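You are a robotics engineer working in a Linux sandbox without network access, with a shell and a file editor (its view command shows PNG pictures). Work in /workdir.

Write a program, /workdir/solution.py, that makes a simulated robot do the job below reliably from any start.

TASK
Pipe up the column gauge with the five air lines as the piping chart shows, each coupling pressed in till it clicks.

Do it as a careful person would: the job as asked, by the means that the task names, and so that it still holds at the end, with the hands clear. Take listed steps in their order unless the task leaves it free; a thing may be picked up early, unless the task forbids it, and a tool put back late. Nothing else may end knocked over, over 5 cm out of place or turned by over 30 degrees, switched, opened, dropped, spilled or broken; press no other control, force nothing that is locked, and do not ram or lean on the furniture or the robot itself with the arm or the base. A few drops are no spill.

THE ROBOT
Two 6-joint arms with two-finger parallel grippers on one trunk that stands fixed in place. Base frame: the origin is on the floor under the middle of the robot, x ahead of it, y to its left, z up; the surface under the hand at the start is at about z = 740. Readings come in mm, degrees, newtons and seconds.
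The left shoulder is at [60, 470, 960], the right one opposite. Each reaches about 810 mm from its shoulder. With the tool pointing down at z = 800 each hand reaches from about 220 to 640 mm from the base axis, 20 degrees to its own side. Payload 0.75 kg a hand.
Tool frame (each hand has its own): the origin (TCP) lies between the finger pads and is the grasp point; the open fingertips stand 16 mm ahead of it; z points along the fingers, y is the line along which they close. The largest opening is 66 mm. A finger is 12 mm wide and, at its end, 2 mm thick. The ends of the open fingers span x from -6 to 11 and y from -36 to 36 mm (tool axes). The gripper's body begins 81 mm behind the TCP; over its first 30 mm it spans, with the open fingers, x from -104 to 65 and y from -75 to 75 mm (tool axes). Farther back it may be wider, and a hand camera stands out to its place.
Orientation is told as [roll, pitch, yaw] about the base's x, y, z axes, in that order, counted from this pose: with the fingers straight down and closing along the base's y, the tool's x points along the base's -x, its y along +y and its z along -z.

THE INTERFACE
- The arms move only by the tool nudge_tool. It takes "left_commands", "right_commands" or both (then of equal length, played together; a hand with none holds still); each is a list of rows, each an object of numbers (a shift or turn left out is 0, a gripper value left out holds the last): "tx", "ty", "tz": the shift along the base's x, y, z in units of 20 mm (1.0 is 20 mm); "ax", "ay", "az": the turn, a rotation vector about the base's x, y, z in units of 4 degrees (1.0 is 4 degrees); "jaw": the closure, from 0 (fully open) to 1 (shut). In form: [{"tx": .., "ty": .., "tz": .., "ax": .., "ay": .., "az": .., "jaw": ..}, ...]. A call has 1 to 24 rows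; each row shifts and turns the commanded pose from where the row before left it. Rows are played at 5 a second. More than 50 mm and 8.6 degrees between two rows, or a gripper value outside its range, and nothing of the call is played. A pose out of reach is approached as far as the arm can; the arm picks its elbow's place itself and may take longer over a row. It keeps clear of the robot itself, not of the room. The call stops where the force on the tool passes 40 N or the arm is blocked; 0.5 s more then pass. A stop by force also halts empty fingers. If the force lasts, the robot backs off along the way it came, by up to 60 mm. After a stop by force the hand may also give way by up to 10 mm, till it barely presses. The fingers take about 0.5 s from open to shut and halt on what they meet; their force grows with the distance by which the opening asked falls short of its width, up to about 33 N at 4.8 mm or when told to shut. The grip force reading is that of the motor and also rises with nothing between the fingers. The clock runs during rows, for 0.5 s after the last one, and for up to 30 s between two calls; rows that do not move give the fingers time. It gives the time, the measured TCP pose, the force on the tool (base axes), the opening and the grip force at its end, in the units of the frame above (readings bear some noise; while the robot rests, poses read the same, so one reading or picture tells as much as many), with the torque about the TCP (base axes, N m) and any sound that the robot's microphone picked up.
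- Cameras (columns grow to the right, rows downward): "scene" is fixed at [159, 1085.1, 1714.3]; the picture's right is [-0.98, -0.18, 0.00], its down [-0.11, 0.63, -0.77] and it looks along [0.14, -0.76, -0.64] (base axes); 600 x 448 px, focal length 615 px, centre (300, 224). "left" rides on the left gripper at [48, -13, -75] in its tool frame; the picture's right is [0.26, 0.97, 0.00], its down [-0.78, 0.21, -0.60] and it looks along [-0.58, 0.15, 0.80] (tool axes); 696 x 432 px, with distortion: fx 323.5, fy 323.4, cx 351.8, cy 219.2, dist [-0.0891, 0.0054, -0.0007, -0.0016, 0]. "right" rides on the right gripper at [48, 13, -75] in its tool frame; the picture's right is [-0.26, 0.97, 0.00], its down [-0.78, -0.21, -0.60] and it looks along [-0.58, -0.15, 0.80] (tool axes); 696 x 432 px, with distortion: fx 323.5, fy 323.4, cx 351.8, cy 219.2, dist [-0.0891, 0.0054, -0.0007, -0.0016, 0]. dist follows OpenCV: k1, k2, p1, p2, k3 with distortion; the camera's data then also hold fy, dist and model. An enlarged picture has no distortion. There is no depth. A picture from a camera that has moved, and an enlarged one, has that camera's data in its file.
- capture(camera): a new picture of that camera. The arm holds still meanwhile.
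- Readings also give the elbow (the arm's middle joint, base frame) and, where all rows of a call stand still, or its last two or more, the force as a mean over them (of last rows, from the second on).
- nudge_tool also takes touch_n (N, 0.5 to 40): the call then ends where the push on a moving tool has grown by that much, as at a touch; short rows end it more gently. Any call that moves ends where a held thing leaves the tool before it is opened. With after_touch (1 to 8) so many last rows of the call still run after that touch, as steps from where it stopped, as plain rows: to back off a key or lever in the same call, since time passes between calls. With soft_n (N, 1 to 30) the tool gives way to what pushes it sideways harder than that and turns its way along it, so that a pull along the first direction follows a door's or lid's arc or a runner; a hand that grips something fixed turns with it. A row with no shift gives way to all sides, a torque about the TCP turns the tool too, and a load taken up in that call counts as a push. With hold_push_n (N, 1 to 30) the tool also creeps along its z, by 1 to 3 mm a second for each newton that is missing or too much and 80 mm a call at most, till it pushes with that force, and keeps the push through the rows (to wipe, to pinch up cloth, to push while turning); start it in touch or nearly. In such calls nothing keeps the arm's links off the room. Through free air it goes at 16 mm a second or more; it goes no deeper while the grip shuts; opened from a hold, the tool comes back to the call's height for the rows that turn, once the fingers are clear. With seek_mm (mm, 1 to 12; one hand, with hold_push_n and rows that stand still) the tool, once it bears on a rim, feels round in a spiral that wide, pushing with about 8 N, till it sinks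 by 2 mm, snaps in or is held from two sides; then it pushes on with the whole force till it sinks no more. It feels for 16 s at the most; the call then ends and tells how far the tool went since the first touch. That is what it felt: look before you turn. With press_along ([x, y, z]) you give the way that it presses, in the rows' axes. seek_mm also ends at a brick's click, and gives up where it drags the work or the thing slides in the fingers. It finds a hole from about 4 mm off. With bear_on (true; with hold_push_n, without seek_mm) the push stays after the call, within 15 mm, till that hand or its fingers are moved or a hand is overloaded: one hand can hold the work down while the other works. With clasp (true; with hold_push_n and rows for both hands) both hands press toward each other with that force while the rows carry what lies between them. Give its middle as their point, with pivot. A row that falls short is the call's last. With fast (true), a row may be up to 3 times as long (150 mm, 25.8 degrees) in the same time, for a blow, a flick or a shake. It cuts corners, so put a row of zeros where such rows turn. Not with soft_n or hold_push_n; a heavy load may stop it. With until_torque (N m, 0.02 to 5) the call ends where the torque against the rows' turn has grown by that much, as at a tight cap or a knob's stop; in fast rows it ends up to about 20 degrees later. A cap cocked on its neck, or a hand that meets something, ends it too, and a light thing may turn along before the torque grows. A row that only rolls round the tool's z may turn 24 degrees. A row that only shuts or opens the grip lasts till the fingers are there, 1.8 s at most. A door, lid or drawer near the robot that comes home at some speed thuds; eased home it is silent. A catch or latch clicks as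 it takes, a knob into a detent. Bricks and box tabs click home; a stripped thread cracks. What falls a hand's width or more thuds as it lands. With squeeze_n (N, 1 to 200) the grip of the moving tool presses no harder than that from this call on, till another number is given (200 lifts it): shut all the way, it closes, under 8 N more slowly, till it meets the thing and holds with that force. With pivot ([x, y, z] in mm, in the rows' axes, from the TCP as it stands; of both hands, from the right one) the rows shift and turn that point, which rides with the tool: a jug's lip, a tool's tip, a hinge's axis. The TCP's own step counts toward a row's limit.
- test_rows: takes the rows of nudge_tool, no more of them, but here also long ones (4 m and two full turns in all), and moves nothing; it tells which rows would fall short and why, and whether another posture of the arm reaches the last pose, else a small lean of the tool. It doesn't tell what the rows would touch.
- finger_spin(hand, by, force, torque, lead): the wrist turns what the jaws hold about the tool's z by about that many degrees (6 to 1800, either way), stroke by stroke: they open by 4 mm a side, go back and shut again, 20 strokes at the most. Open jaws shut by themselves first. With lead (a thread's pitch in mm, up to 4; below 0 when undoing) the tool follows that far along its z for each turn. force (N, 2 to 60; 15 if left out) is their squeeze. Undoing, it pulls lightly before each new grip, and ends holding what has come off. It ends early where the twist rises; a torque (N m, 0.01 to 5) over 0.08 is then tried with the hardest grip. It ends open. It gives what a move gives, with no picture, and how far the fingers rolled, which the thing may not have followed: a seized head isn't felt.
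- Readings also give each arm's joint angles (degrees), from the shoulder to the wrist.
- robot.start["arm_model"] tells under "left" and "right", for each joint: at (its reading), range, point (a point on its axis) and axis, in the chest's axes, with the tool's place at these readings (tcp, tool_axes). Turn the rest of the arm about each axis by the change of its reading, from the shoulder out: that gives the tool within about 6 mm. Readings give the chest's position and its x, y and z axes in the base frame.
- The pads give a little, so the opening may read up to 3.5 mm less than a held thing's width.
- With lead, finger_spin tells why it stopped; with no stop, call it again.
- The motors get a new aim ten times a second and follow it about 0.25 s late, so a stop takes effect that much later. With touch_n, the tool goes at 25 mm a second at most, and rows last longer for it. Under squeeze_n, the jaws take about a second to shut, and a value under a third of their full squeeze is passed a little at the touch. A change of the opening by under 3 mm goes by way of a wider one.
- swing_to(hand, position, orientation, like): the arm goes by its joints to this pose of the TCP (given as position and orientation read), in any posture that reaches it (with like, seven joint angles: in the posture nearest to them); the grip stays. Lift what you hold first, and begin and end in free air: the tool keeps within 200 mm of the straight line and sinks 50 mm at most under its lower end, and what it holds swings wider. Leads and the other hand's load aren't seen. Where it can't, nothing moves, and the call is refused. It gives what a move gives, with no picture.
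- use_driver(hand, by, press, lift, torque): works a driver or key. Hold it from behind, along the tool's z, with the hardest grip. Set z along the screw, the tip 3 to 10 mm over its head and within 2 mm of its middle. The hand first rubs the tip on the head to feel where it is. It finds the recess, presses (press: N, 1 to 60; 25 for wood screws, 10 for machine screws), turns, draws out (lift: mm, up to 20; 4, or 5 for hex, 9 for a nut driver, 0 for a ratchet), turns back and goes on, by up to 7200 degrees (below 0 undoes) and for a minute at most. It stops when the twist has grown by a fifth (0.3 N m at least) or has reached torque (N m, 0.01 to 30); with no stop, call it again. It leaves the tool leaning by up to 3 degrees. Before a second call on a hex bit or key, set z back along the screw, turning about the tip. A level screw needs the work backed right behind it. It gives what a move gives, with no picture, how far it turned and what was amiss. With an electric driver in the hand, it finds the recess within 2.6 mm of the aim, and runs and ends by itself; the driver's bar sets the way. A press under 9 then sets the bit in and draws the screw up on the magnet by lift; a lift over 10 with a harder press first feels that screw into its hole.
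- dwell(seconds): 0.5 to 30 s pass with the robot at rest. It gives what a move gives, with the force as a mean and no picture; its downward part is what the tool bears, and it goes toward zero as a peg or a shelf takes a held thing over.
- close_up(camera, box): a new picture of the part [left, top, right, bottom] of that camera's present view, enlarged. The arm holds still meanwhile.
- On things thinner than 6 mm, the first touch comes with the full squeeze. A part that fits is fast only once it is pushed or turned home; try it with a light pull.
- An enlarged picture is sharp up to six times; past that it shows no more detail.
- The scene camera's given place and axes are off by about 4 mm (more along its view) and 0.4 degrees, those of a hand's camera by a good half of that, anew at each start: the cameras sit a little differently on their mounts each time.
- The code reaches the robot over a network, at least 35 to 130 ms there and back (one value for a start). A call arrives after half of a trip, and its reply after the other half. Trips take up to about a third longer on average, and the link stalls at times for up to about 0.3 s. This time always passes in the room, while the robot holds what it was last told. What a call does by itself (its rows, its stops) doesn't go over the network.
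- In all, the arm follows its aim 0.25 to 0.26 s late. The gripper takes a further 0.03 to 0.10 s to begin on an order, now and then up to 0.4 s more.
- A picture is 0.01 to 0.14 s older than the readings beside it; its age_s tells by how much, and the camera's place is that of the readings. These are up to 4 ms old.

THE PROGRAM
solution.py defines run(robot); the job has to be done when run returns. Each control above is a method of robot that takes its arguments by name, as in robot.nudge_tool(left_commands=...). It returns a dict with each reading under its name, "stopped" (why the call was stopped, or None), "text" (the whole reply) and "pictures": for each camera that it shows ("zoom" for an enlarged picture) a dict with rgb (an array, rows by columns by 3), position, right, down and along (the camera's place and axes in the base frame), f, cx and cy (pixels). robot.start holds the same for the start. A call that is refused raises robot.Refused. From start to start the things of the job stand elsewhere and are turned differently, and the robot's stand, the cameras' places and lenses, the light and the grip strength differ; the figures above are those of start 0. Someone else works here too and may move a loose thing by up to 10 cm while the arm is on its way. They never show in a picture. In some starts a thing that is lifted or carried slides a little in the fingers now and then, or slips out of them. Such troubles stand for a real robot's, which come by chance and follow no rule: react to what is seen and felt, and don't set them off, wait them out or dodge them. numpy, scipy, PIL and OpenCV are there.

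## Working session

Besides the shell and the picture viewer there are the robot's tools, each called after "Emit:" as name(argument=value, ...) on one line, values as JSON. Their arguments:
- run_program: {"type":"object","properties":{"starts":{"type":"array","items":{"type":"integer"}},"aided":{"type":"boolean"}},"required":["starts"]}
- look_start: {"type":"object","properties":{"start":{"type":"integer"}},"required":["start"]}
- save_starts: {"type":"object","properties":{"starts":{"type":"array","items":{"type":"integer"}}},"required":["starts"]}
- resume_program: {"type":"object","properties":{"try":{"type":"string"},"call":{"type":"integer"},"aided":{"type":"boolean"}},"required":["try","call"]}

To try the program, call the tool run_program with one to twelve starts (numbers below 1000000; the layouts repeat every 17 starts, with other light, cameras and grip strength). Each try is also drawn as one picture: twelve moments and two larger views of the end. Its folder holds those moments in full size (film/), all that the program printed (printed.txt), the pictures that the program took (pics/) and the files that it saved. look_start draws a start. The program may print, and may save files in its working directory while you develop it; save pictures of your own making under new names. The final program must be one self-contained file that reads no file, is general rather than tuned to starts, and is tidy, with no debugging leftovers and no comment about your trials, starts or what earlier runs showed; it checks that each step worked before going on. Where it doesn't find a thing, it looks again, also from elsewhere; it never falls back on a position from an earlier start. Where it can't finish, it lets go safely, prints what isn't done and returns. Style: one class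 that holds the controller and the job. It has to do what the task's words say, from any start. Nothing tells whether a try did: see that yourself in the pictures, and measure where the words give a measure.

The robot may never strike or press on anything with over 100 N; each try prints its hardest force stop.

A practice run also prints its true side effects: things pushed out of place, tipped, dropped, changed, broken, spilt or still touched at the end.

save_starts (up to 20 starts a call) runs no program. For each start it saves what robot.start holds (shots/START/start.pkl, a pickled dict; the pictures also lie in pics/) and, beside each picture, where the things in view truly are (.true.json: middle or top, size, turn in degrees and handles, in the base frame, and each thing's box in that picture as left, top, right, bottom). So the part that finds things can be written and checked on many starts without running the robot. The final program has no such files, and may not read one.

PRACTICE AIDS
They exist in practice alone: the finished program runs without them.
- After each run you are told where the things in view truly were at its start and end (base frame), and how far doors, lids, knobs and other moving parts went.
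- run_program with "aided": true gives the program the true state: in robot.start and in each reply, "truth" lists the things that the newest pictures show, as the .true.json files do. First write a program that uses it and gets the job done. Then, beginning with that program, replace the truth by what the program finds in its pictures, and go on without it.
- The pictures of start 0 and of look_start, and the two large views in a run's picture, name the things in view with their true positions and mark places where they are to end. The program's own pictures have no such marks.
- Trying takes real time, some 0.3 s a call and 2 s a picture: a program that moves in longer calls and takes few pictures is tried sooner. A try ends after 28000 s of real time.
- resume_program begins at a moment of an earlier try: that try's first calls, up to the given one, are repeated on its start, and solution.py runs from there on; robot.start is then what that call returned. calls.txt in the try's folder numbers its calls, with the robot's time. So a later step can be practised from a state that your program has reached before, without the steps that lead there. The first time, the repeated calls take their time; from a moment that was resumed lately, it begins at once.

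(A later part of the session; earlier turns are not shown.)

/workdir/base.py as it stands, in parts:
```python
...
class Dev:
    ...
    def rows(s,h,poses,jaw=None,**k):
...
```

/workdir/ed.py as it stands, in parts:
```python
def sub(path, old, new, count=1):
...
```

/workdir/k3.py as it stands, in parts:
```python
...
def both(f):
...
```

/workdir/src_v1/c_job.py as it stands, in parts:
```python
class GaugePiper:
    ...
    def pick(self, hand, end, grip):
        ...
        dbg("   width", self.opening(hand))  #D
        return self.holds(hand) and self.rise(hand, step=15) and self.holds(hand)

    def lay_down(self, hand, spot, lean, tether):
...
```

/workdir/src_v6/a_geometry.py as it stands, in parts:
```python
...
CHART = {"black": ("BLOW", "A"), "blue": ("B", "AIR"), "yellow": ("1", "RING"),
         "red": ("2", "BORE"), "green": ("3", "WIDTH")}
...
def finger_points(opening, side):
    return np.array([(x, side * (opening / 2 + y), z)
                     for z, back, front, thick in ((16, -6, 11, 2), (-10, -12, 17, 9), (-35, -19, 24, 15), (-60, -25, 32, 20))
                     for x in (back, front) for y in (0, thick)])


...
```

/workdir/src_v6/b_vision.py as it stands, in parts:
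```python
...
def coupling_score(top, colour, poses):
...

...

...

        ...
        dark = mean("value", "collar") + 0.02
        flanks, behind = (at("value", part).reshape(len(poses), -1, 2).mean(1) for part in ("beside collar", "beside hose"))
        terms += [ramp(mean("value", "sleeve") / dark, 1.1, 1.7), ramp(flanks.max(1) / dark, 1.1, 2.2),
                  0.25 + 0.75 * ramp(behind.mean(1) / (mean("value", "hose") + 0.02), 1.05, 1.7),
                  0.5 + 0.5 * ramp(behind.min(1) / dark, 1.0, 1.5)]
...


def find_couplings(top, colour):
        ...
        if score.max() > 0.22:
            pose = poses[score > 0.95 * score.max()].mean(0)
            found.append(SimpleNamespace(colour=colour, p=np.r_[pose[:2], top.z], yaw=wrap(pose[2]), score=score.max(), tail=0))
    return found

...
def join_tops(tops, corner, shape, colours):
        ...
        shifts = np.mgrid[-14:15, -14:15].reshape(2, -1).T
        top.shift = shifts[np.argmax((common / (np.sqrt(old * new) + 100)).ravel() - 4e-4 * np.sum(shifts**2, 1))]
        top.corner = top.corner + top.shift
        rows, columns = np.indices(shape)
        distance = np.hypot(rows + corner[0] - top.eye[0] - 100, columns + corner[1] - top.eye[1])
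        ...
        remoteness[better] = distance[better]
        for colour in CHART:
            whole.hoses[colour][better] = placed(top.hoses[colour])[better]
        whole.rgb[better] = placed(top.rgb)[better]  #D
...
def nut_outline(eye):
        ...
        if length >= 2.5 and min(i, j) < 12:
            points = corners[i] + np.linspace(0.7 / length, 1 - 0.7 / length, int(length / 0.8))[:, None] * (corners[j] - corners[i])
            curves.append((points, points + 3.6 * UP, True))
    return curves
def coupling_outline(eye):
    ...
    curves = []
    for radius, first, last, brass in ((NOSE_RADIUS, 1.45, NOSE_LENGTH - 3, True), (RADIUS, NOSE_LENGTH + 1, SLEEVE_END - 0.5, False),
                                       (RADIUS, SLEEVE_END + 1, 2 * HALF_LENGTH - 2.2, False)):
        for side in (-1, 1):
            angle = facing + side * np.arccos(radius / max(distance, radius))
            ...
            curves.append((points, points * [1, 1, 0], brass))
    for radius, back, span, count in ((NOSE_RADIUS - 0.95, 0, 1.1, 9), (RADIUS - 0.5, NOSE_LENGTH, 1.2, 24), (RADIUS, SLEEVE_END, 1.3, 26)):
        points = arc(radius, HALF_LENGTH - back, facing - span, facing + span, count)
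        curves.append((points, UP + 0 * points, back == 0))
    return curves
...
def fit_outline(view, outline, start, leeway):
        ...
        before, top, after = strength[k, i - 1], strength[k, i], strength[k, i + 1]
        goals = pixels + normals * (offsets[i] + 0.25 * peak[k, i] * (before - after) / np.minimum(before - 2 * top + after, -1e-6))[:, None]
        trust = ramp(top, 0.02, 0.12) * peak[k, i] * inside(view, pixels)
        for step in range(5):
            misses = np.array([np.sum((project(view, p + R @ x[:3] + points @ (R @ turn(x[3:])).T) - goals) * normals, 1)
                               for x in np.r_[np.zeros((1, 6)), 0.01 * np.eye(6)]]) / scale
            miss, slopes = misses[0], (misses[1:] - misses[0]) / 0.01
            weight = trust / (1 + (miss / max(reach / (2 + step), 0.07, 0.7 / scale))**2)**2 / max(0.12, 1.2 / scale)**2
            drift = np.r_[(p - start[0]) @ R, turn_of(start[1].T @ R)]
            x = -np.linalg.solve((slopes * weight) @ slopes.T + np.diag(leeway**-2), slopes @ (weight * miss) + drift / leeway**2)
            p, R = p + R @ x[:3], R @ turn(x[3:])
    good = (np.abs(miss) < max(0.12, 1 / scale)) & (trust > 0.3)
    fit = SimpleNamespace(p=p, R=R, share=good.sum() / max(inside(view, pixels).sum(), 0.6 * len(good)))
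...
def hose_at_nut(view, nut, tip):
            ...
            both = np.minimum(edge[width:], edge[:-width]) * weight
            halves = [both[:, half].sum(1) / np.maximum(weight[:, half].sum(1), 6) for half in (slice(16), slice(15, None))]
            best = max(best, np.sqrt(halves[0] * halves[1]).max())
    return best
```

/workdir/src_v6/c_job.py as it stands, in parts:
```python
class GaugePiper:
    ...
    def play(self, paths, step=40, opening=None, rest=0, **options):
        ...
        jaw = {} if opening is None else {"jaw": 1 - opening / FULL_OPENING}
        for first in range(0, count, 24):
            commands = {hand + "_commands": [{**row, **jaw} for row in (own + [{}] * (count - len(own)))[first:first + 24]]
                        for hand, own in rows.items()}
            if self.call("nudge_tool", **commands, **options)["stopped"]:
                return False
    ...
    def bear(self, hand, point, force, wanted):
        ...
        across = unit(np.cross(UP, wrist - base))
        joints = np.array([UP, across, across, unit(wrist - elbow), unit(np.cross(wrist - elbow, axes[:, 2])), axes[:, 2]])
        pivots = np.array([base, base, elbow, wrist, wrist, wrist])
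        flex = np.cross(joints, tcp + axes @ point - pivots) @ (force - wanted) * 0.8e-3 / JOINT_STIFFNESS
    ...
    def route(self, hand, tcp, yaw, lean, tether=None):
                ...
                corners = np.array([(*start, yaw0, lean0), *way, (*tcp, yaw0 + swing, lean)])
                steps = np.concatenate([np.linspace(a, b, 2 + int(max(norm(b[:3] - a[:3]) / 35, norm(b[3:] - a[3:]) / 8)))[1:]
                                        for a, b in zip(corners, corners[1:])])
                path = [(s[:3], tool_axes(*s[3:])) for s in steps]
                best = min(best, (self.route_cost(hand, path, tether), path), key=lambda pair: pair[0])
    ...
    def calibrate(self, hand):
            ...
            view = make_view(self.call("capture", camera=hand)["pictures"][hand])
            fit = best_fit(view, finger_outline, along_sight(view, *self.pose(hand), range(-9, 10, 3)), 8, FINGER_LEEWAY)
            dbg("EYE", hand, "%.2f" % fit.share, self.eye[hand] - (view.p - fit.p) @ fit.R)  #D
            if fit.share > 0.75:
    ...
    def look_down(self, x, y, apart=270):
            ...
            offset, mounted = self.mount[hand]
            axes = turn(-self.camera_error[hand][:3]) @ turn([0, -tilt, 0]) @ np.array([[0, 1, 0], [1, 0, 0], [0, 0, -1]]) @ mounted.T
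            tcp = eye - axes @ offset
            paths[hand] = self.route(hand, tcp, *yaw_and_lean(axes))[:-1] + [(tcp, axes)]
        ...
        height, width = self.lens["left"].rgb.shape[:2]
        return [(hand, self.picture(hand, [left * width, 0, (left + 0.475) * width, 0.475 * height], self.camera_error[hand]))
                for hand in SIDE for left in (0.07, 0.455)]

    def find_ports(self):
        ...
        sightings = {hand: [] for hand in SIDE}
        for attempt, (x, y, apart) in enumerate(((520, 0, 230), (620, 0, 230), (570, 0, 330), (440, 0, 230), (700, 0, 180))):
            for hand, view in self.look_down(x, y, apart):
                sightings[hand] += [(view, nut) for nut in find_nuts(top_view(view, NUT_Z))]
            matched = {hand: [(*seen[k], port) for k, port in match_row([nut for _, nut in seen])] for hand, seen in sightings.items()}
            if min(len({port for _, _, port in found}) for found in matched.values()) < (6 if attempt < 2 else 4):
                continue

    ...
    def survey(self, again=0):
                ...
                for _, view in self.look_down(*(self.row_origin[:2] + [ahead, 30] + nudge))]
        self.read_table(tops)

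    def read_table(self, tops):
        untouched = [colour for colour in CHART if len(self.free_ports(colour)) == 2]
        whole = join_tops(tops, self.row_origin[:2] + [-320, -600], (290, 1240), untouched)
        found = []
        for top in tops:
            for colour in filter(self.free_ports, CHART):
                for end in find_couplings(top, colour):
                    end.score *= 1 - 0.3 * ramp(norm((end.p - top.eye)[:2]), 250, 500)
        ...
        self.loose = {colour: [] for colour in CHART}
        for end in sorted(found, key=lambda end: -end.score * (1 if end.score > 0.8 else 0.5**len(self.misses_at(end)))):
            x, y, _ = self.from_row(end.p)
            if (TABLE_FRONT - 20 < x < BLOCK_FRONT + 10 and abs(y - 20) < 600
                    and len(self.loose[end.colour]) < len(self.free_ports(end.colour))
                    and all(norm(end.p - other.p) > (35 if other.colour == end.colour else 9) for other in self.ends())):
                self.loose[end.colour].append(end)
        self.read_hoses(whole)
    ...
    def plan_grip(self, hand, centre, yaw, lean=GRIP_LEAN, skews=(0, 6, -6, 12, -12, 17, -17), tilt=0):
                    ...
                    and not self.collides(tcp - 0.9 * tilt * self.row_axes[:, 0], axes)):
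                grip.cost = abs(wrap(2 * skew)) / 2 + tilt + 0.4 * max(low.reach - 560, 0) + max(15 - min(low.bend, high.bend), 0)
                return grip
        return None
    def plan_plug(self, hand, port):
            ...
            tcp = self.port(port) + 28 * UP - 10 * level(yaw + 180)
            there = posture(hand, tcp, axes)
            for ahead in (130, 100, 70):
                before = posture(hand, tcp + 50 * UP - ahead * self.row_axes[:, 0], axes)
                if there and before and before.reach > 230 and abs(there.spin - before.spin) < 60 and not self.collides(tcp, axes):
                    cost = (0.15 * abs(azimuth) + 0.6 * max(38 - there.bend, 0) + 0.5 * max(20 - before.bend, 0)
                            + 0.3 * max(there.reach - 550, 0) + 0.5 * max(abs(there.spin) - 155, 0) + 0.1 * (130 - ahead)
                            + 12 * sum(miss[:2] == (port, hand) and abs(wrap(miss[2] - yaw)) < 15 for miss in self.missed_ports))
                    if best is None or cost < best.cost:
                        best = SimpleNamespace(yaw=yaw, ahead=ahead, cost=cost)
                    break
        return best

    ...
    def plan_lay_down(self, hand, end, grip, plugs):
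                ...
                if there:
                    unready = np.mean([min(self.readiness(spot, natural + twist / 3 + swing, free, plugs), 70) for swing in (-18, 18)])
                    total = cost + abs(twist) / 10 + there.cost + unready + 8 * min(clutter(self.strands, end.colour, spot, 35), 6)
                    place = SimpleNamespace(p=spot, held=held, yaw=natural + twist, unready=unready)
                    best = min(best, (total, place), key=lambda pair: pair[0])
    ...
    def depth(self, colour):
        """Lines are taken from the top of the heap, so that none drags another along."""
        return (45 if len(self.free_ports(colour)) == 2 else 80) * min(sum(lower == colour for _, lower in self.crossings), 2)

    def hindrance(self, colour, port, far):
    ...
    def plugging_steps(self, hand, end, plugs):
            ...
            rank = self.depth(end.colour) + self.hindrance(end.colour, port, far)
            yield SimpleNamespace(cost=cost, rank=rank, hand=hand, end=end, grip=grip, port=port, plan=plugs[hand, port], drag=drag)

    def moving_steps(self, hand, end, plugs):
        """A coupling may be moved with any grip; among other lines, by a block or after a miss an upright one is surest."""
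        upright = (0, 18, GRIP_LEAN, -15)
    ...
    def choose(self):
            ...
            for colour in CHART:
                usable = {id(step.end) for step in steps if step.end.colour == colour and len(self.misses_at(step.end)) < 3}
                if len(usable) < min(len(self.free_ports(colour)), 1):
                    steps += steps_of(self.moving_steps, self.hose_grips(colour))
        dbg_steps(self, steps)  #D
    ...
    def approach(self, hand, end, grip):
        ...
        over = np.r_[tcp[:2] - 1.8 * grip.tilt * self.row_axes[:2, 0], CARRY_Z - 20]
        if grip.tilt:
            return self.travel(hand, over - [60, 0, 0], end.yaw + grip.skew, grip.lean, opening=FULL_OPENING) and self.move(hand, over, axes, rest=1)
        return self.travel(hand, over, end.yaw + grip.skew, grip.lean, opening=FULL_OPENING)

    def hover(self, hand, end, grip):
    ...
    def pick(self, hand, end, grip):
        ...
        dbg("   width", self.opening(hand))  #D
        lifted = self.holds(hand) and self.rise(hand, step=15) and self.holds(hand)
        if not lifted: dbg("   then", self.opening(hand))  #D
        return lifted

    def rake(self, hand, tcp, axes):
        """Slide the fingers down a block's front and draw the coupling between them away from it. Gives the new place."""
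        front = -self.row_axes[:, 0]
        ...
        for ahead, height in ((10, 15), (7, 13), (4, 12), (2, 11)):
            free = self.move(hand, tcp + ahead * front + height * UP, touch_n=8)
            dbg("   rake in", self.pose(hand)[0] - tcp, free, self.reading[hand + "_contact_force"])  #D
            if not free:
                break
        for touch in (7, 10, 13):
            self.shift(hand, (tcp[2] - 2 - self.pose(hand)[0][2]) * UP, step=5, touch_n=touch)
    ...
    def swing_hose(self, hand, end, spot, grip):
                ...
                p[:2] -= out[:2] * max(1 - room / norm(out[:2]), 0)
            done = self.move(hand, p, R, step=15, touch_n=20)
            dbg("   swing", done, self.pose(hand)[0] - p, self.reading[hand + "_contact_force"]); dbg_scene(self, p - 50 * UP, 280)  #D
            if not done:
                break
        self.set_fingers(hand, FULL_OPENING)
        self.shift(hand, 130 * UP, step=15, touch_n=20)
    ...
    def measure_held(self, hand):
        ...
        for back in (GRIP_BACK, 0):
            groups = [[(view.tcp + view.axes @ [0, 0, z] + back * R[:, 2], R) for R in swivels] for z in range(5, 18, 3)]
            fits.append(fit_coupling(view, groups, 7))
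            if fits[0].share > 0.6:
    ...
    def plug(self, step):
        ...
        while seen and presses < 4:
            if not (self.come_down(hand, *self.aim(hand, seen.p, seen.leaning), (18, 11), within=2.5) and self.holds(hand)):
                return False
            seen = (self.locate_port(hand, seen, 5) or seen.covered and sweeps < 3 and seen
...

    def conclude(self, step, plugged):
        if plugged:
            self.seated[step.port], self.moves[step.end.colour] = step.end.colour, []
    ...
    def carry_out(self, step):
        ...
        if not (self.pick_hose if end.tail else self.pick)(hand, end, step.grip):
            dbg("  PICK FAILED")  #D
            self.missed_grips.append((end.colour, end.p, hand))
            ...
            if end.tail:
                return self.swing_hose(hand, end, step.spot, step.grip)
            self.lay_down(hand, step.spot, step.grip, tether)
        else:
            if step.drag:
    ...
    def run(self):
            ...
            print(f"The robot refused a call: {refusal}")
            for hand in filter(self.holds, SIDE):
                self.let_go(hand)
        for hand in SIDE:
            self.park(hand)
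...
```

View /workdir/v/m.jpg

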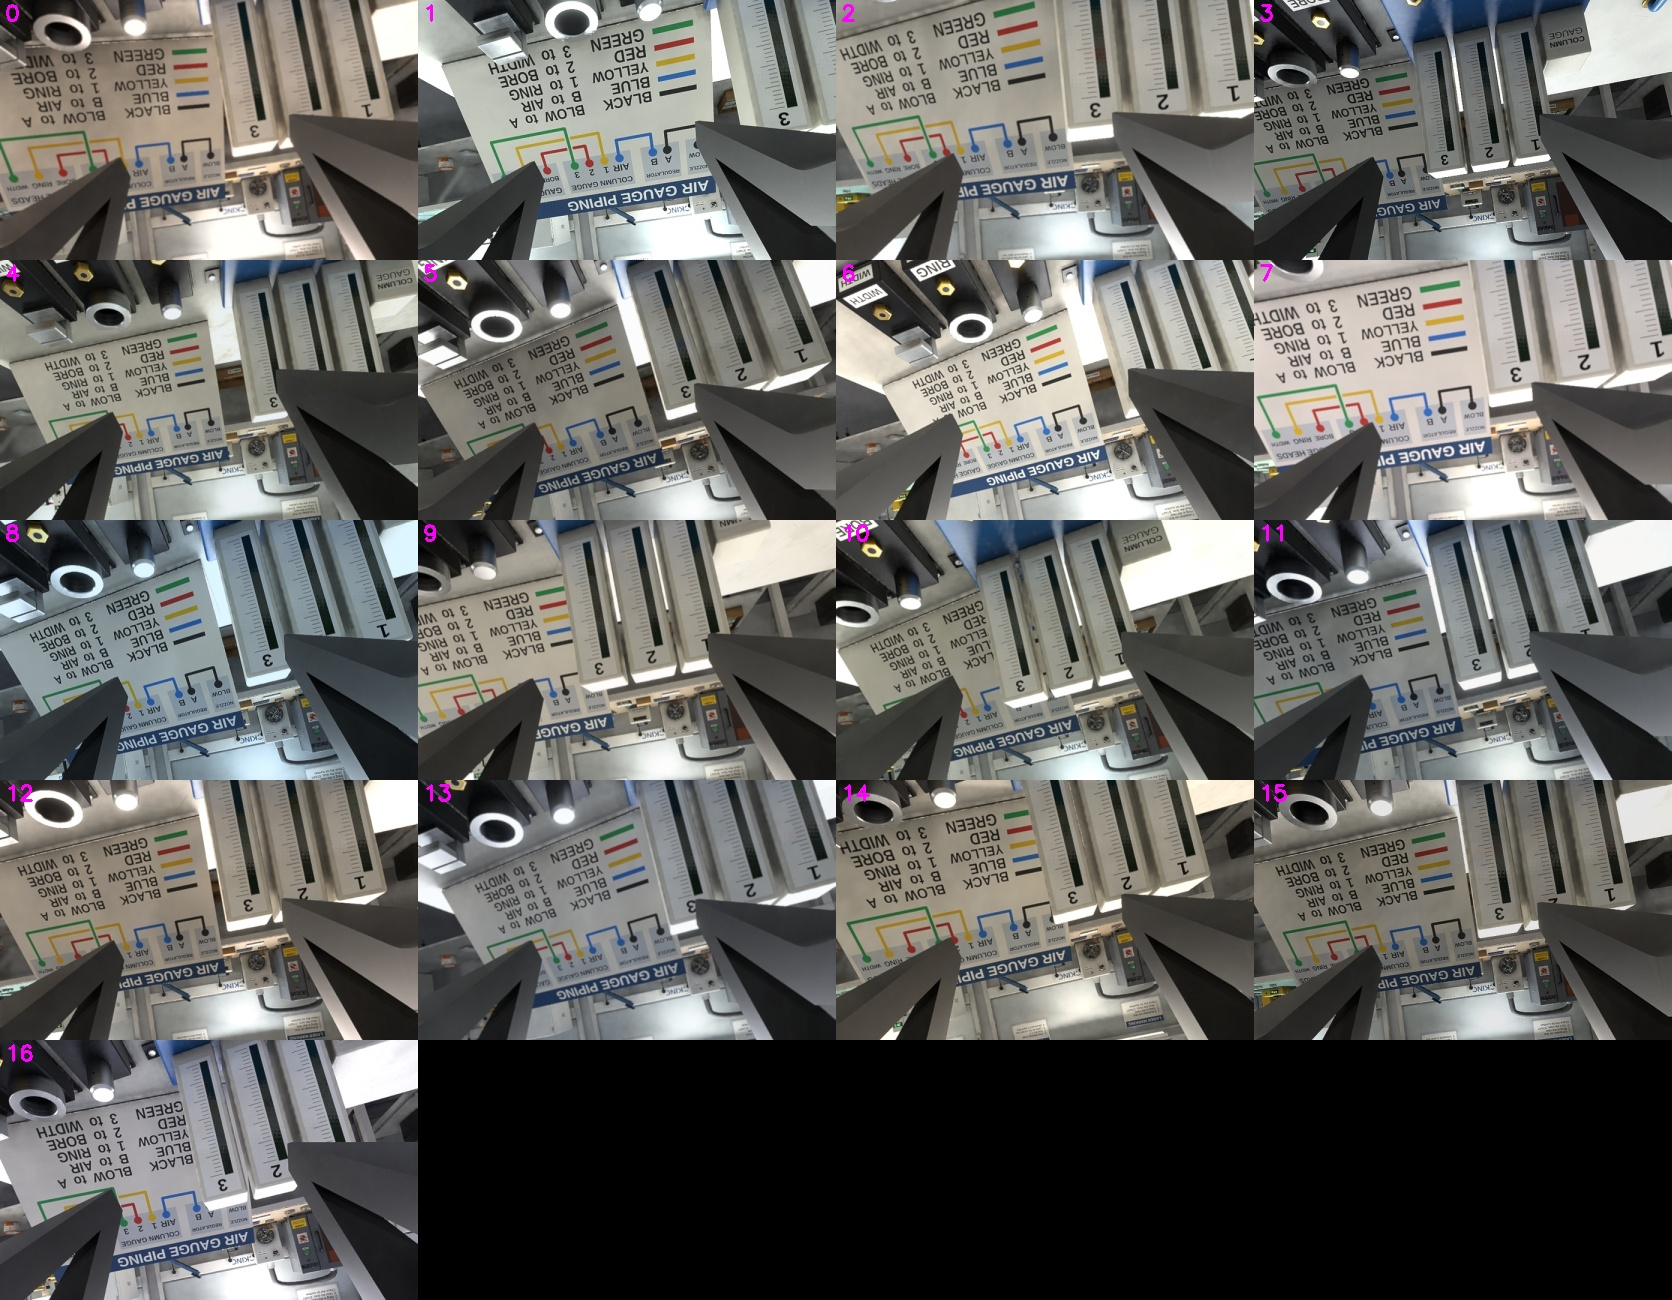

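```bash
cd /workdir; awk 'length>120 && !/#D$/ {print FILENAME": "FNR": "$0}' src/a_geometry.py src/b_vision.py src/c_job.py | cut -c1-60 | head -40; python3 -m pyflakes --version; python3 -m pycodestyle --version; python3 -m black --version
```

```text
src/a_geometry.py: 139:                      for z, back, fr
src/b_vision.py: 158:         flanks, behind = (at("value", 
src/b_vision.py: 183:             found.append(SimpleNamespa
src/b_vision.py: 319:             points = corners[i] + np.l
src/b_vision.py: 328:     for radius, first, last, brass in 
src/b_vision.py: 334:     for radius, back, span, count in (
src/b_vision.py: 408:         goals = pixels + normals * (of
src/b_vision.py: 411:             misses = np.array([np.sum(
src/b_vision.py: 416:             x = -np.linalg.solve((slop
src/b_vision.py: 492:             halves = [both[:, half].su
src/c_job.py: 60:             commands = {hand + "_commands"
src/c_job.py: 85:         joints = np.array([UP, across, acr
src/c_job.py: 124:                 steps = np.concatenate([n
src/c_job.py: 166:             fit = best_fit(view, finger_o
src/c_job.py: 199:             axes = turn(-self.camera_erro
src/c_job.py: 205:         return [(hand, self.picture(hand,
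src/c_job.py: 211:         for attempt, (x, y, apart) in enu
src/c_job.py: 214:             matched = {hand: [(*seen[k], 
src/c_job.py: 268:         for end in sorted(found, key=lamb
src/c_job.py: 272:                     and all(norm(end.p - 
src/c_job.py: 332:                 grip.cost = abs(wrap(2 * 
src/c_job.py: 346:                 if there and before and b
src/c_job.py: 348:                             + 0.3 * max(t
src/c_job.py: 349:                             + 12 * sum(mi
src/c_job.py: 428:                     unready = np.mean([mi
src/c_job.py: 429:                     total = cost + abs(tw
src/c_job.py: 450:         return (45 if len(self.free_ports
src/c_job.py: 474:             yield SimpleNamespace(cost=co
src/c_job.py: 477:         """A coupling may be moved with a
src/c_job.py: 517:                 usable = {id(step.end) fo
src/c_job.py: 541:             return self.travel(hand, over
src/c_job.py: 591:         """Slide the fingers down a block
src/c_job.py: 666:             groups = [[(view.tcp + view.a
src/c_job.py: 766:             if not (self.come_down(hand, 
python3.13: No module named pyflakes
python3.13: No module named pycodestyle
python3.13: No module named black
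```

```bash
cd /workdir; cat > tidy1.py <<'E'
from ed import *
sub(A, '''    return np.array([(x, side * (opening / 2 + y), z)
                     for z, back, front, thick in ((16, -6, 11, 2), (-10, -12, 17, 9), (-35, -19, 24, 15), (-60, -25, 32, 20))
                     for x in (back, front) for y in (0, thick)])
''', '''    sections = ((16, -6, 11, 2), (-10, -12, 17, 9), (-35, -19, 24, 15), (-60, -25, 32, 20))
    return np.array([(x, side * (opening / 2 + y), z)
                     for z, back, front, thick in sections for x in (back, front) for y in (0, thick)])
''')
sub(B, '''        flanks, behind = (at("value", part).reshape(len(poses), -1, 2).mean(1) for part in ("beside collar", "beside hose"))
''', '''        flanks, behind = (at("value", part).reshape(len(poses), -1, 2).mean(1)
                          for part in ("beside collar", "beside hose"))
''')
sub(B, '''            pose = poses[score > 0.95 * score.max()].mean(0)
            found.append(SimpleNamespace(colour=colour, p=np.r_[pose[:2], top.z], yaw=wrap(pose[2]), score=score.max(), tail=0))
''', '''            *place, yaw = poses[score > 0.95 * score.max()].mean(0)
            found.append(SimpleNamespace(colour=colour, p=np.r_[place, top.z], yaw=wrap(yaw), score=score.max(), tail=0))
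''')
sub(B, '''            points = corners[i] + np.linspace(0.7 / length, 1 - 0.7 / length, int(length / 0.8))[:, None] * (corners[j] - corners[i])
''', '''            shares = np.linspace(0.7 / length, 1 - 0.7 / length, int(length / 0.8))
            points = corners[i] + np.outer(shares, corners[j] - corners[i])
''')
sub(B, '''    for radius, first, last, brass in ((NOSE_RADIUS, 1.45, NOSE_LENGTH - 3, True), (RADIUS, NOSE_LENGTH + 1, SLEEVE_END - 0.5, False),
''', '''    for radius, first, last, brass in ((NOSE_RADIUS, 1.45, NOSE_LENGTH - 3, True),
                                       (RADIUS, NOSE_LENGTH + 1, SLEEVE_END - 0.5, False),
''')
sub(B, '''    for radius, back, span, count in ((NOSE_RADIUS - 0.95, 0, 1.1, 9), (RADIUS - 0.5, NOSE_LENGTH, 1.2, 24), (RADIUS, SLEEVE_END, 1.3, 26)):
''', '''    for radius, back, span, count in ((NOSE_RADIUS - 0.95, 0, 1.1, 9), (RADIUS - 0.5, NOSE_LENGTH, 1.2, 24),
                                      (RADIUS, SLEEVE_END, 1.3, 26)):
''')
sub(B, '''        goals = pixels + normals * (offsets[i] + 0.25 * peak[k, i] * (before - after) / np.minimum(before - 2 * top + after, -1e-6))[:, None]
''', '''        vertex = 0.25 * peak[k, i] * (before - after) / np.minimum(before - 2 * top + after, -1e-6)
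        goals = pixels + normals * (offsets[i] + vertex)[:, None]
''')
sub(B, '''            misses = np.array([np.sum((project(view, p + R @ x[:3] + points @ (R @ turn(x[3:])).T) - goals) * normals, 1)
                               for x in np.r_[np.zeros((1, 6)), 0.01 * np.eye(6)]]) / scale
''', '''            moved = [p + R @ x[:3] + points @ (R @ turn(x[3:])).T for x in np.r_[np.zeros((1, 6)), 0.01 * np.eye(6)]]
            misses = np.sum((project(view, np.array(moved)) - goals) * normals, 2) / scale
''')
sub(B, '''            x = -np.linalg.solve((slopes * weight) @ slopes.T + np.diag(leeway**-2), slopes @ (weight * miss) + drift / leeway**2)
''', '''            x = -np.linalg.solve((slopes * weight) @ slopes.T + np.diag(leeway**-2),
                                 slopes @ (weight * miss) + drift / leeway**2)
''')
sub(B, '''            halves = [both[:, half].sum(1) / np.maximum(weight[:, half].sum(1), 6) for half in (slice(16), slice(15, None))]
''', '''            halves = [both[:, half].sum(1) / np.maximum(weight[:, half].sum(1), 6)
                      for half in (slice(16), slice(15, None))]
''')
sub(B, '''        top.shift = shifts[np.argmax((common / (np.sqrt(old * new) + 100)).ravel() - 4e-4 * np.sum(shifts**2, 1))]
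        top.corner = top.corner + top.shift
''', '''        agreement = (common / (np.sqrt(old * new) + 100)).ravel() - 4e-4 * np.sum(shifts**2, 1)
        top.corner = top.corner + shifts[agreement.argmax()]
''')
sub(C, '''        for first in range(0, count, 24):
            commands = {hand + "_commands": [{**row, **jaw} for row in (own + [{}] * (count - len(own)))[first:first + 24]]
                        for hand, own in rows.items()}
''', '''        rows = {hand: [{**row, **jaw} for row in own + [{}] * (count - len(own))] for hand, own in rows.items()}
        for first in range(0, count, 24):
            commands = {hand + "_commands": own[first:first + 24] for hand, own in rows.items()}
''')
sub(C, '''        joints = np.array([UP, across, across, unit(wrist - elbow), unit(np.cross(wrist - elbow, axes[:, 2])), axes[:, 2]])
''', '''        forearm = unit(wrist - elbow)
        joints = np.array([UP, across, across, forearm, unit(np.cross(forearm, axes[:, 2])), axes[:, 2]])
''')
sub(C, '''                steps = np.concatenate([np.linspace(a, b, 2 + int(max(norm(b[:3] - a[:3]) / 35, norm(b[3:] - a[3:]) / 8)))[1:]
                                        for a, b in zip(corners, corners[1:])])
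''', '''                counts = [2 + int(max(norm(leg[:3]) / 35, norm(leg[3:]) / 8)) for leg in np.diff(corners, axis=0)]
                steps = np.concatenate([np.linspace(a, b, n)[1:] for a, b, n in zip(corners, corners[1:], counts)])
''')
sub(C, '''            fit = best_fit(view, finger_outline, along_sight(view, *self.pose(hand), range(-9, 10, 3)), 8, FINGER_LEEWAY)
''', '''            groups = along_sight(view, *self.pose(hand), range(-9, 10, 3))
            fit = best_fit(view, finger_outline, groups, 8, FINGER_LEEWAY)
''')
sub(C, '''            axes = turn(-self.camera_error[hand][:3]) @ turn([0, -tilt, 0]) @ np.array([[0, 1, 0], [1, 0, 0], [0, 0, -1]]) @ mounted.T
''', '''            camera = turn([0, -tilt, 0]) @ np.array([[0, 1, 0], [1, 0, 0], [0, 0, -1]])
            axes = turn(-self.camera_error[hand][:3]) @ camera @ mounted.T
''')
sub(C, '''        return [(hand, self.picture(hand, [left * width, 0, (left + 0.475) * width, 0.475 * height], self.camera_error[hand]))
                for hand in SIDE for left in (0.07, 0.455)]
''', '''        boxes = [[left * width, 0, (left + 0.475) * width, 0.475 * height] for left in (0.07, 0.455)]
        return [(hand, self.picture(hand, box, self.camera_error[hand])) for hand in SIDE for box in boxes]
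''')
sub(C, '''        for attempt, (x, y, apart) in enumerate(((520, 0, 230), (620, 0, 230), (570, 0, 330), (440, 0, 230), (700, 0, 180))):
            for hand, view in self.look_down(x, y, apart):
''', '''        for attempt, (ahead, apart) in enumerate(((520, 230), (620, 230), (570, 330), (440, 230), (700, 180))):
            for hand, view in self.look_down(ahead, 0, apart):
''')
sub(C, '''            matched = {hand: [(*seen[k], port) for k, port in match_row([nut for _, nut in seen])] for hand, seen in sightings.items()}
''', '''            matched = {hand: [(*seen[k], port) for k, port in match_row([nut for _, nut in seen])]
                       for hand, seen in sightings.items()}
''')
sub(C, '''        for end in sorted(found, key=lambda end: -end.score * (1 if end.score > 0.8 else 0.5**len(self.misses_at(end)))):
''', '''        found.sort(key=lambda end: -end.score * (1 if end.score > 0.8 else 0.5**len(self.misses_at(end))))
        for end in found:
''')
sub(C, '''            if (TABLE_FRONT - 20 < x < BLOCK_FRONT + 10 and abs(y - 20) < 600
                    and len(self.loose[end.colour]) < len(self.free_ports(end.colour))
                    and all(norm(end.p - other.p) > (35 if other.colour == end.colour else 9) for other in self.ends())):
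''', '''            new = all(norm(end.p - other.p) > (35 if other.colour == end.colour else 9) for other in self.ends())
            if (new and TABLE_FRONT - 20 < x < BLOCK_FRONT + 10 and abs(y - 20) < 600
                    and len(self.loose[end.colour]) < len(self.free_ports(end.colour))):
''')
sub(C, '''                grip.cost = abs(wrap(2 * skew)) / 2 + tilt + 0.4 * max(low.reach - 560, 0) + max(15 - min(low.bend, high.bend), 0)
''', '''                strain = 0.4 * max(low.reach - 560, 0) + max(15 - min(low.bend, high.bend), 0)
                grip.cost = abs(wrap(2 * skew)) / 2 + tilt + strain
''')
sub(C, '''            there = posture(hand, tcp, axes)
            for ahead in (130, 100, 70):
                before = posture(hand, tcp + 50 * UP - ahead * self.row_axes[:, 0], axes)
                if there and before and before.reach > 230 and abs(there.spin - before.spin) < 60 and not self.collides(tcp, axes):
                    cost = (0.15 * abs(azimuth) + 0.6 * max(38 - there.bend, 0) + 0.5 * max(20 - before.bend, 0)
                            + 0.3 * max(there.reach - 550, 0) + 0.5 * max(abs(there.spin) - 155, 0) + 0.1 * (130 - ahead)
                            + 12 * sum(miss[:2] == (port, hand) and abs(wrap(miss[2] - yaw)) < 15 for miss in self.missed_ports))
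''', '''            there = posture(hand, tcp, axes)
            if not there or self.collides(tcp, axes):
                continue
            misses = sum(miss[:2] == (port, hand) and abs(wrap(miss[2] - yaw)) < 15 for miss in self.missed_ports)
            for ahead in (130, 100, 70):
                before = posture(hand, tcp + 50 * UP - ahead * self.row_axes[:, 0], axes)
                if before and before.reach > 230 and abs(there.spin - before.spin) < 60:
                    cost = (0.15 * abs(azimuth) + 0.6 * max(38 - there.bend, 0) + 0.5 * max(20 - before.bend, 0)
                            + 0.3 * max(there.reach - 550, 0) + 0.5 * max(abs(there.spin) - 155, 0)
                            + 0.1 * (130 - ahead) + 12 * misses)
''')
sub(C, '''                    unready = np.mean([min(self.readiness(spot, natural + twist / 3 + swing, free, plugs), 70) for swing in (-18, 18)])
                    total = cost + abs(twist) / 10 + there.cost + unready + 8 * min(clutter(self.strands, end.colour, spot, 35), 6)
''', '''                    yaws = natural + twist / 3 + np.array([-18, 18])
                    unready = np.mean([min(self.readiness(spot, yaw, free, plugs), 70) for yaw in yaws])
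                    crowding = 8 * min(clutter(self.strands, end.colour, spot, 35), 6)
                    total = cost + abs(twist) / 10 + there.cost + unready + crowding
''')
sub(C, '''        return (45 if len(self.free_ports(colour)) == 2 else 80) * min(sum(lower == colour for _, lower in self.crossings), 2)
''', '''        above = sum(lower == colour for _, lower in self.crossings)
        return (45 if len(self.free_ports(colour)) == 2 else 80) * min(above, 2)
''')
sub(C, '''            yield SimpleNamespace(cost=cost, rank=rank, hand=hand, end=end, grip=grip, port=port, plan=plugs[hand, port], drag=drag)
''', '''            yield SimpleNamespace(cost=cost, rank=rank, hand=hand, end=end, grip=grip, port=port,
                                  plan=plugs[hand, port], drag=drag)
''')
sub(C, '''"""A coupling may be moved with any grip; among other lines, by a block or after a miss an upright one is surest."""''',
       '''"""A coupling may be moved with any grip; among lines, by a block or after a miss an upright one is surest."""''')
sub(C, '''                usable = {id(step.end) for step in steps if step.end.colour == colour and len(self.misses_at(step.end)) < 3}
                if len(usable) < min(len(self.free_ports(colour)), 1):
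''', '''                if not any(step.end.colour == colour and len(self.misses_at(step.end)) < 3 for step in steps):
''')
sub(C, '''            for colour in CHART:
                if not any(''', '''            for colour in filter(self.free_ports, CHART):
                if not any(''')
sub(C, '''        if grip.tilt:
            return self.travel(hand, over - [60, 0, 0], end.yaw + grip.skew, grip.lean, opening=FULL_OPENING) and self.move(hand, over, axes, rest=1)
        return self.travel(hand, over, end.yaw + grip.skew, grip.lean, opening=FULL_OPENING)
''', '''        ahead = [60 if grip.tilt else 0, 0, 0]
        return (self.travel(hand, over - ahead, end.yaw + grip.skew, grip.lean, opening=FULL_OPENING)
                and (not grip.tilt or self.move(hand, over, axes, rest=1)))
''')
sub(C, '''"""Slide the fingers down a block's front and draw the coupling between them away from it. Gives the new place."""''',
       '''"""Slide the fingers down a block's front and draw the coupling between them away. Gives the new place."""''')
sub(C, '''            groups = [[(view.tcp + view.axes @ [0, 0, z] + back * R[:, 2], R) for R in swivels] for z in range(5, 18, 3)]
''', '''            places = [view.tcp + z * view.axes[:, 2] for z in range(5, 18, 3)]
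            groups = [[(place + back * R[:, 2], R) for R in swivels] for place in places]
''')
sub(C, '''            if not (self.come_down(hand, *self.aim(hand, seen.p, seen.leaning), (18, 11), within=2.5) and self.holds(hand)):
''', '''            over = self.come_down(hand, *self.aim(hand, seen.p, seen.leaning), (18, 11), within=2.5)
            if not (over and self.holds(hand)):
''')
# dev-only temporaries
sub(C, '''        lifted = self.holds(hand) and self.rise(hand, step=15) and self.holds(hand)
        if not lifted: dbg("   then", self.opening(hand))  #D
        return lifted
''', '''        return self.holds(hand) and self.rise(hand, step=15) and self.holds(hand)
''')
sub(C, 'dbg("  PICK FAILED")', 'dbg("  PICK FAILED", self.opening(hand))')
sub(C, '''            free = self.move(hand, tcp + ahead * front + height * UP, touch_n=8)
            dbg("   rake in", self.pose(hand)[0] - tcp, free, self.reading[hand + "_contact_force"])  #D
            if not free:
                break
''', '''            if not self.move(hand, tcp + ahead * front + height * UP, touch_n=8):
                break
        dbg("   rake in", self.pose(hand)[0] - tcp, self.reading["stopped"] is None, self.reading[hand + "_contact_force"])  #D
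''')
sub(C, '''            done = self.move(hand, p, R, step=15, touch_n=20)
            dbg("   swing", done, self.pose(hand)[0] - p, self.reading[hand + "_contact_force"]); dbg_scene(self, p - 50 * UP, 280)  #D
            if not done:
                break
''', '''            if not self.move(hand, p, R, step=15, touch_n=20):
                dbg("   swing stopped", self.pose(hand)[0] - p, self.reading[hand + "_contact_force"])  #D
                break
            dbg_scene(self, p - 50 * UP, 280)  #D
''')
sub(C, '''                return self.swing_hose(hand, end, step.spot, step.grip)
''', '''                self.swing_hose(hand, end, step.spot, step.grip)
                return
''')
sub(C, '''        self.read_table(tops)

    def read_table(self, tops):
''', '''        self.read_table(tops)

    def read_table(self, tops):
        """Keep the likeliest couplings in these top views, as many of each line as are still to be plugged."""
''')
E
python3 tidy1.py && ./build.sh && awk 'length>120 && !/#D$/ {print FILENAME": "FNR": "$0}' src/a_geometry.py src/b_vision.py src/c_job.py; cat k3.py | head -40
```

```text
1742 solution.py
src/b_vision.py: 184:             found.append(SimpleNamespace(colour=colour, p=np.r_[place, top.z], yaw=wrap(yaw), score=score.max(), tail=0))
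import sys,glob,pickle,re,importlib.util,numpy as np
from multiprocessing import Pool
def load(p,n):
    sp=importlib.util.spec_from_file_location(n,p); m=importlib.util.module_from_spec(sp); sp.loader.exec_module(m); m.dbg=lambda *a:None; return m
old=load('runs/036_start318/solution.py','old'); new=load('solution.py','new')
def pick(m,f):
    me=m.GaugePiper.__new__(m.GaugePiper); me.__dict__.update(pickle.load(open(f,'rb')))
    if len(me.seated)==10: return None
    s=me.choose()
    return s and '%s %s(%.0f,%.0f,%.0f)->%s c%.0f r%.0f l%d t%d'%(s.hand,s.end.colour,*s.end.p[:2],s.end.yaw,s.port or s.spot.p[:2].round(),s.cost,s.rank,s.grip.lean,s.grip.tilt)
def both(f):
    return f,pick(old,f),pick(new,f)
if __name__=='__main__':
    F=sorted(glob.glob('runs/%s_*/state*.pkl'%sys.argv[1]))
    for f,a,b in Pool(6).map(both,F):
        if (a or '').split(' c')[0]!=(b or '').split(' c')[0]: print(f[5:],'\n   ',a,'\n   ',b)
    print(len(F))
```

```bash
cd /workdir; cat > tidy2.py <<'E'
from ed import *
sub(B, '''            found.append(SimpleNamespace(colour=colour, p=np.r_[place, top.z], yaw=wrap(yaw), score=score.max(), tail=0))
''', '''            found.append(SimpleNamespace(colour=colour, p=np.r_[place, top.z], yaw=wrap(yaw), score=score.max(),
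                                         tail=0))
''')
sub(C, '''    def conclude(self, step, plugged):
''', '''    def set_down(self, hand):
        """Lay whatever the hand holds on the table in front of the blocks, and let go."""
        self.rise(hand)
        tcp, axes = self.pose(hand)
        tcp -= self.row_axes[:, 0] * max(self.from_row(tcp)[0] + 150, 0)
        self.travel(hand, tcp, yaw_and_lean(axes)[0], 0)
        self.shift(hand, (TABLE_Z - tcp[2]) * UP, step=5, touch_n=6)
        self.let_go(hand)

    def conclude(self, step, plugged):
''')
sub(C, '''            for hand in filter(self.holds, SIDE):
                self.let_go(hand)
''', '''            for hand in filter(self.holds, SIDE):
                self.set_down(hand)
''')
E
python3 tidy2.py && ./build.sh && sed -i 's#^old=.*#old=load(sys.argv[2] if len(sys.argv)>2 else "runs/036_start318/solution.py","old"); new=load("solution.py","new")#' k3.py && cat src_v6/a_geometry.py src_v6/b_vision.py src_v6/c_job.py src_v6/d_dev.py > /tmp/v6.py && time python3 k3.py 036 /tmp/v6.py
cat > /tmp/cmp.py <<'E'
import importlib.util,numpy as np,json,glob,cv2
def load(p,n):
    sp=importlib.util.spec_from_file_location(n,p); m=importlib.util.module_from_spec(sp); sp.loader.exec_module(m); m.dbg=lambda *a:None; m.dbg_fit=lambda *a:None; return m
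old,new=load('/tmp/v6.py','o'),load('/workdir/solution.py','n')
import pickle
st=pickle.load(open('/workdir/shots/0/start.pkl','rb'))
class R: start=st
for m in (old,new):
    me=m.GaugePiper(R); v=m.make_view(st['pictures']['left'])
    f=m.best_fit(v,m.finger_outline,m.along_sight(v,*me.pose('left'),range(-9,10,3)),8,m.FINGER_LEEWAY); print(f.p,f.share)
    print(sum(np.sum(c[0]) for c in m.nut_outline(np.array([50,20,60.]))), sum(np.sum(c[0]) for c in m.coupling_outline(np.array([50,20,60.]))), m.HAND.sum())
    r=me.route('left',np.array([400,100,870.]),70,33); print(len(r),sum(p.sum()+a.sum() for p,a in r))
E
python3 /tmp/cmp.py
```

```text
1752 solution.py
182
[ 312.4  170.9 1095.1] 0.9772727272727273
-307.3699740932608 740.1922796303853 -3030.0
15 22007.176929406487
[ 312.4  170.9 1095.1] 0.9772727272727273
-307.3699740932608 740.1922796303853 -3030.0
15 22007.176929406487
real	0m39.914s
user	1m14.182s
sys	0m0.514s
```

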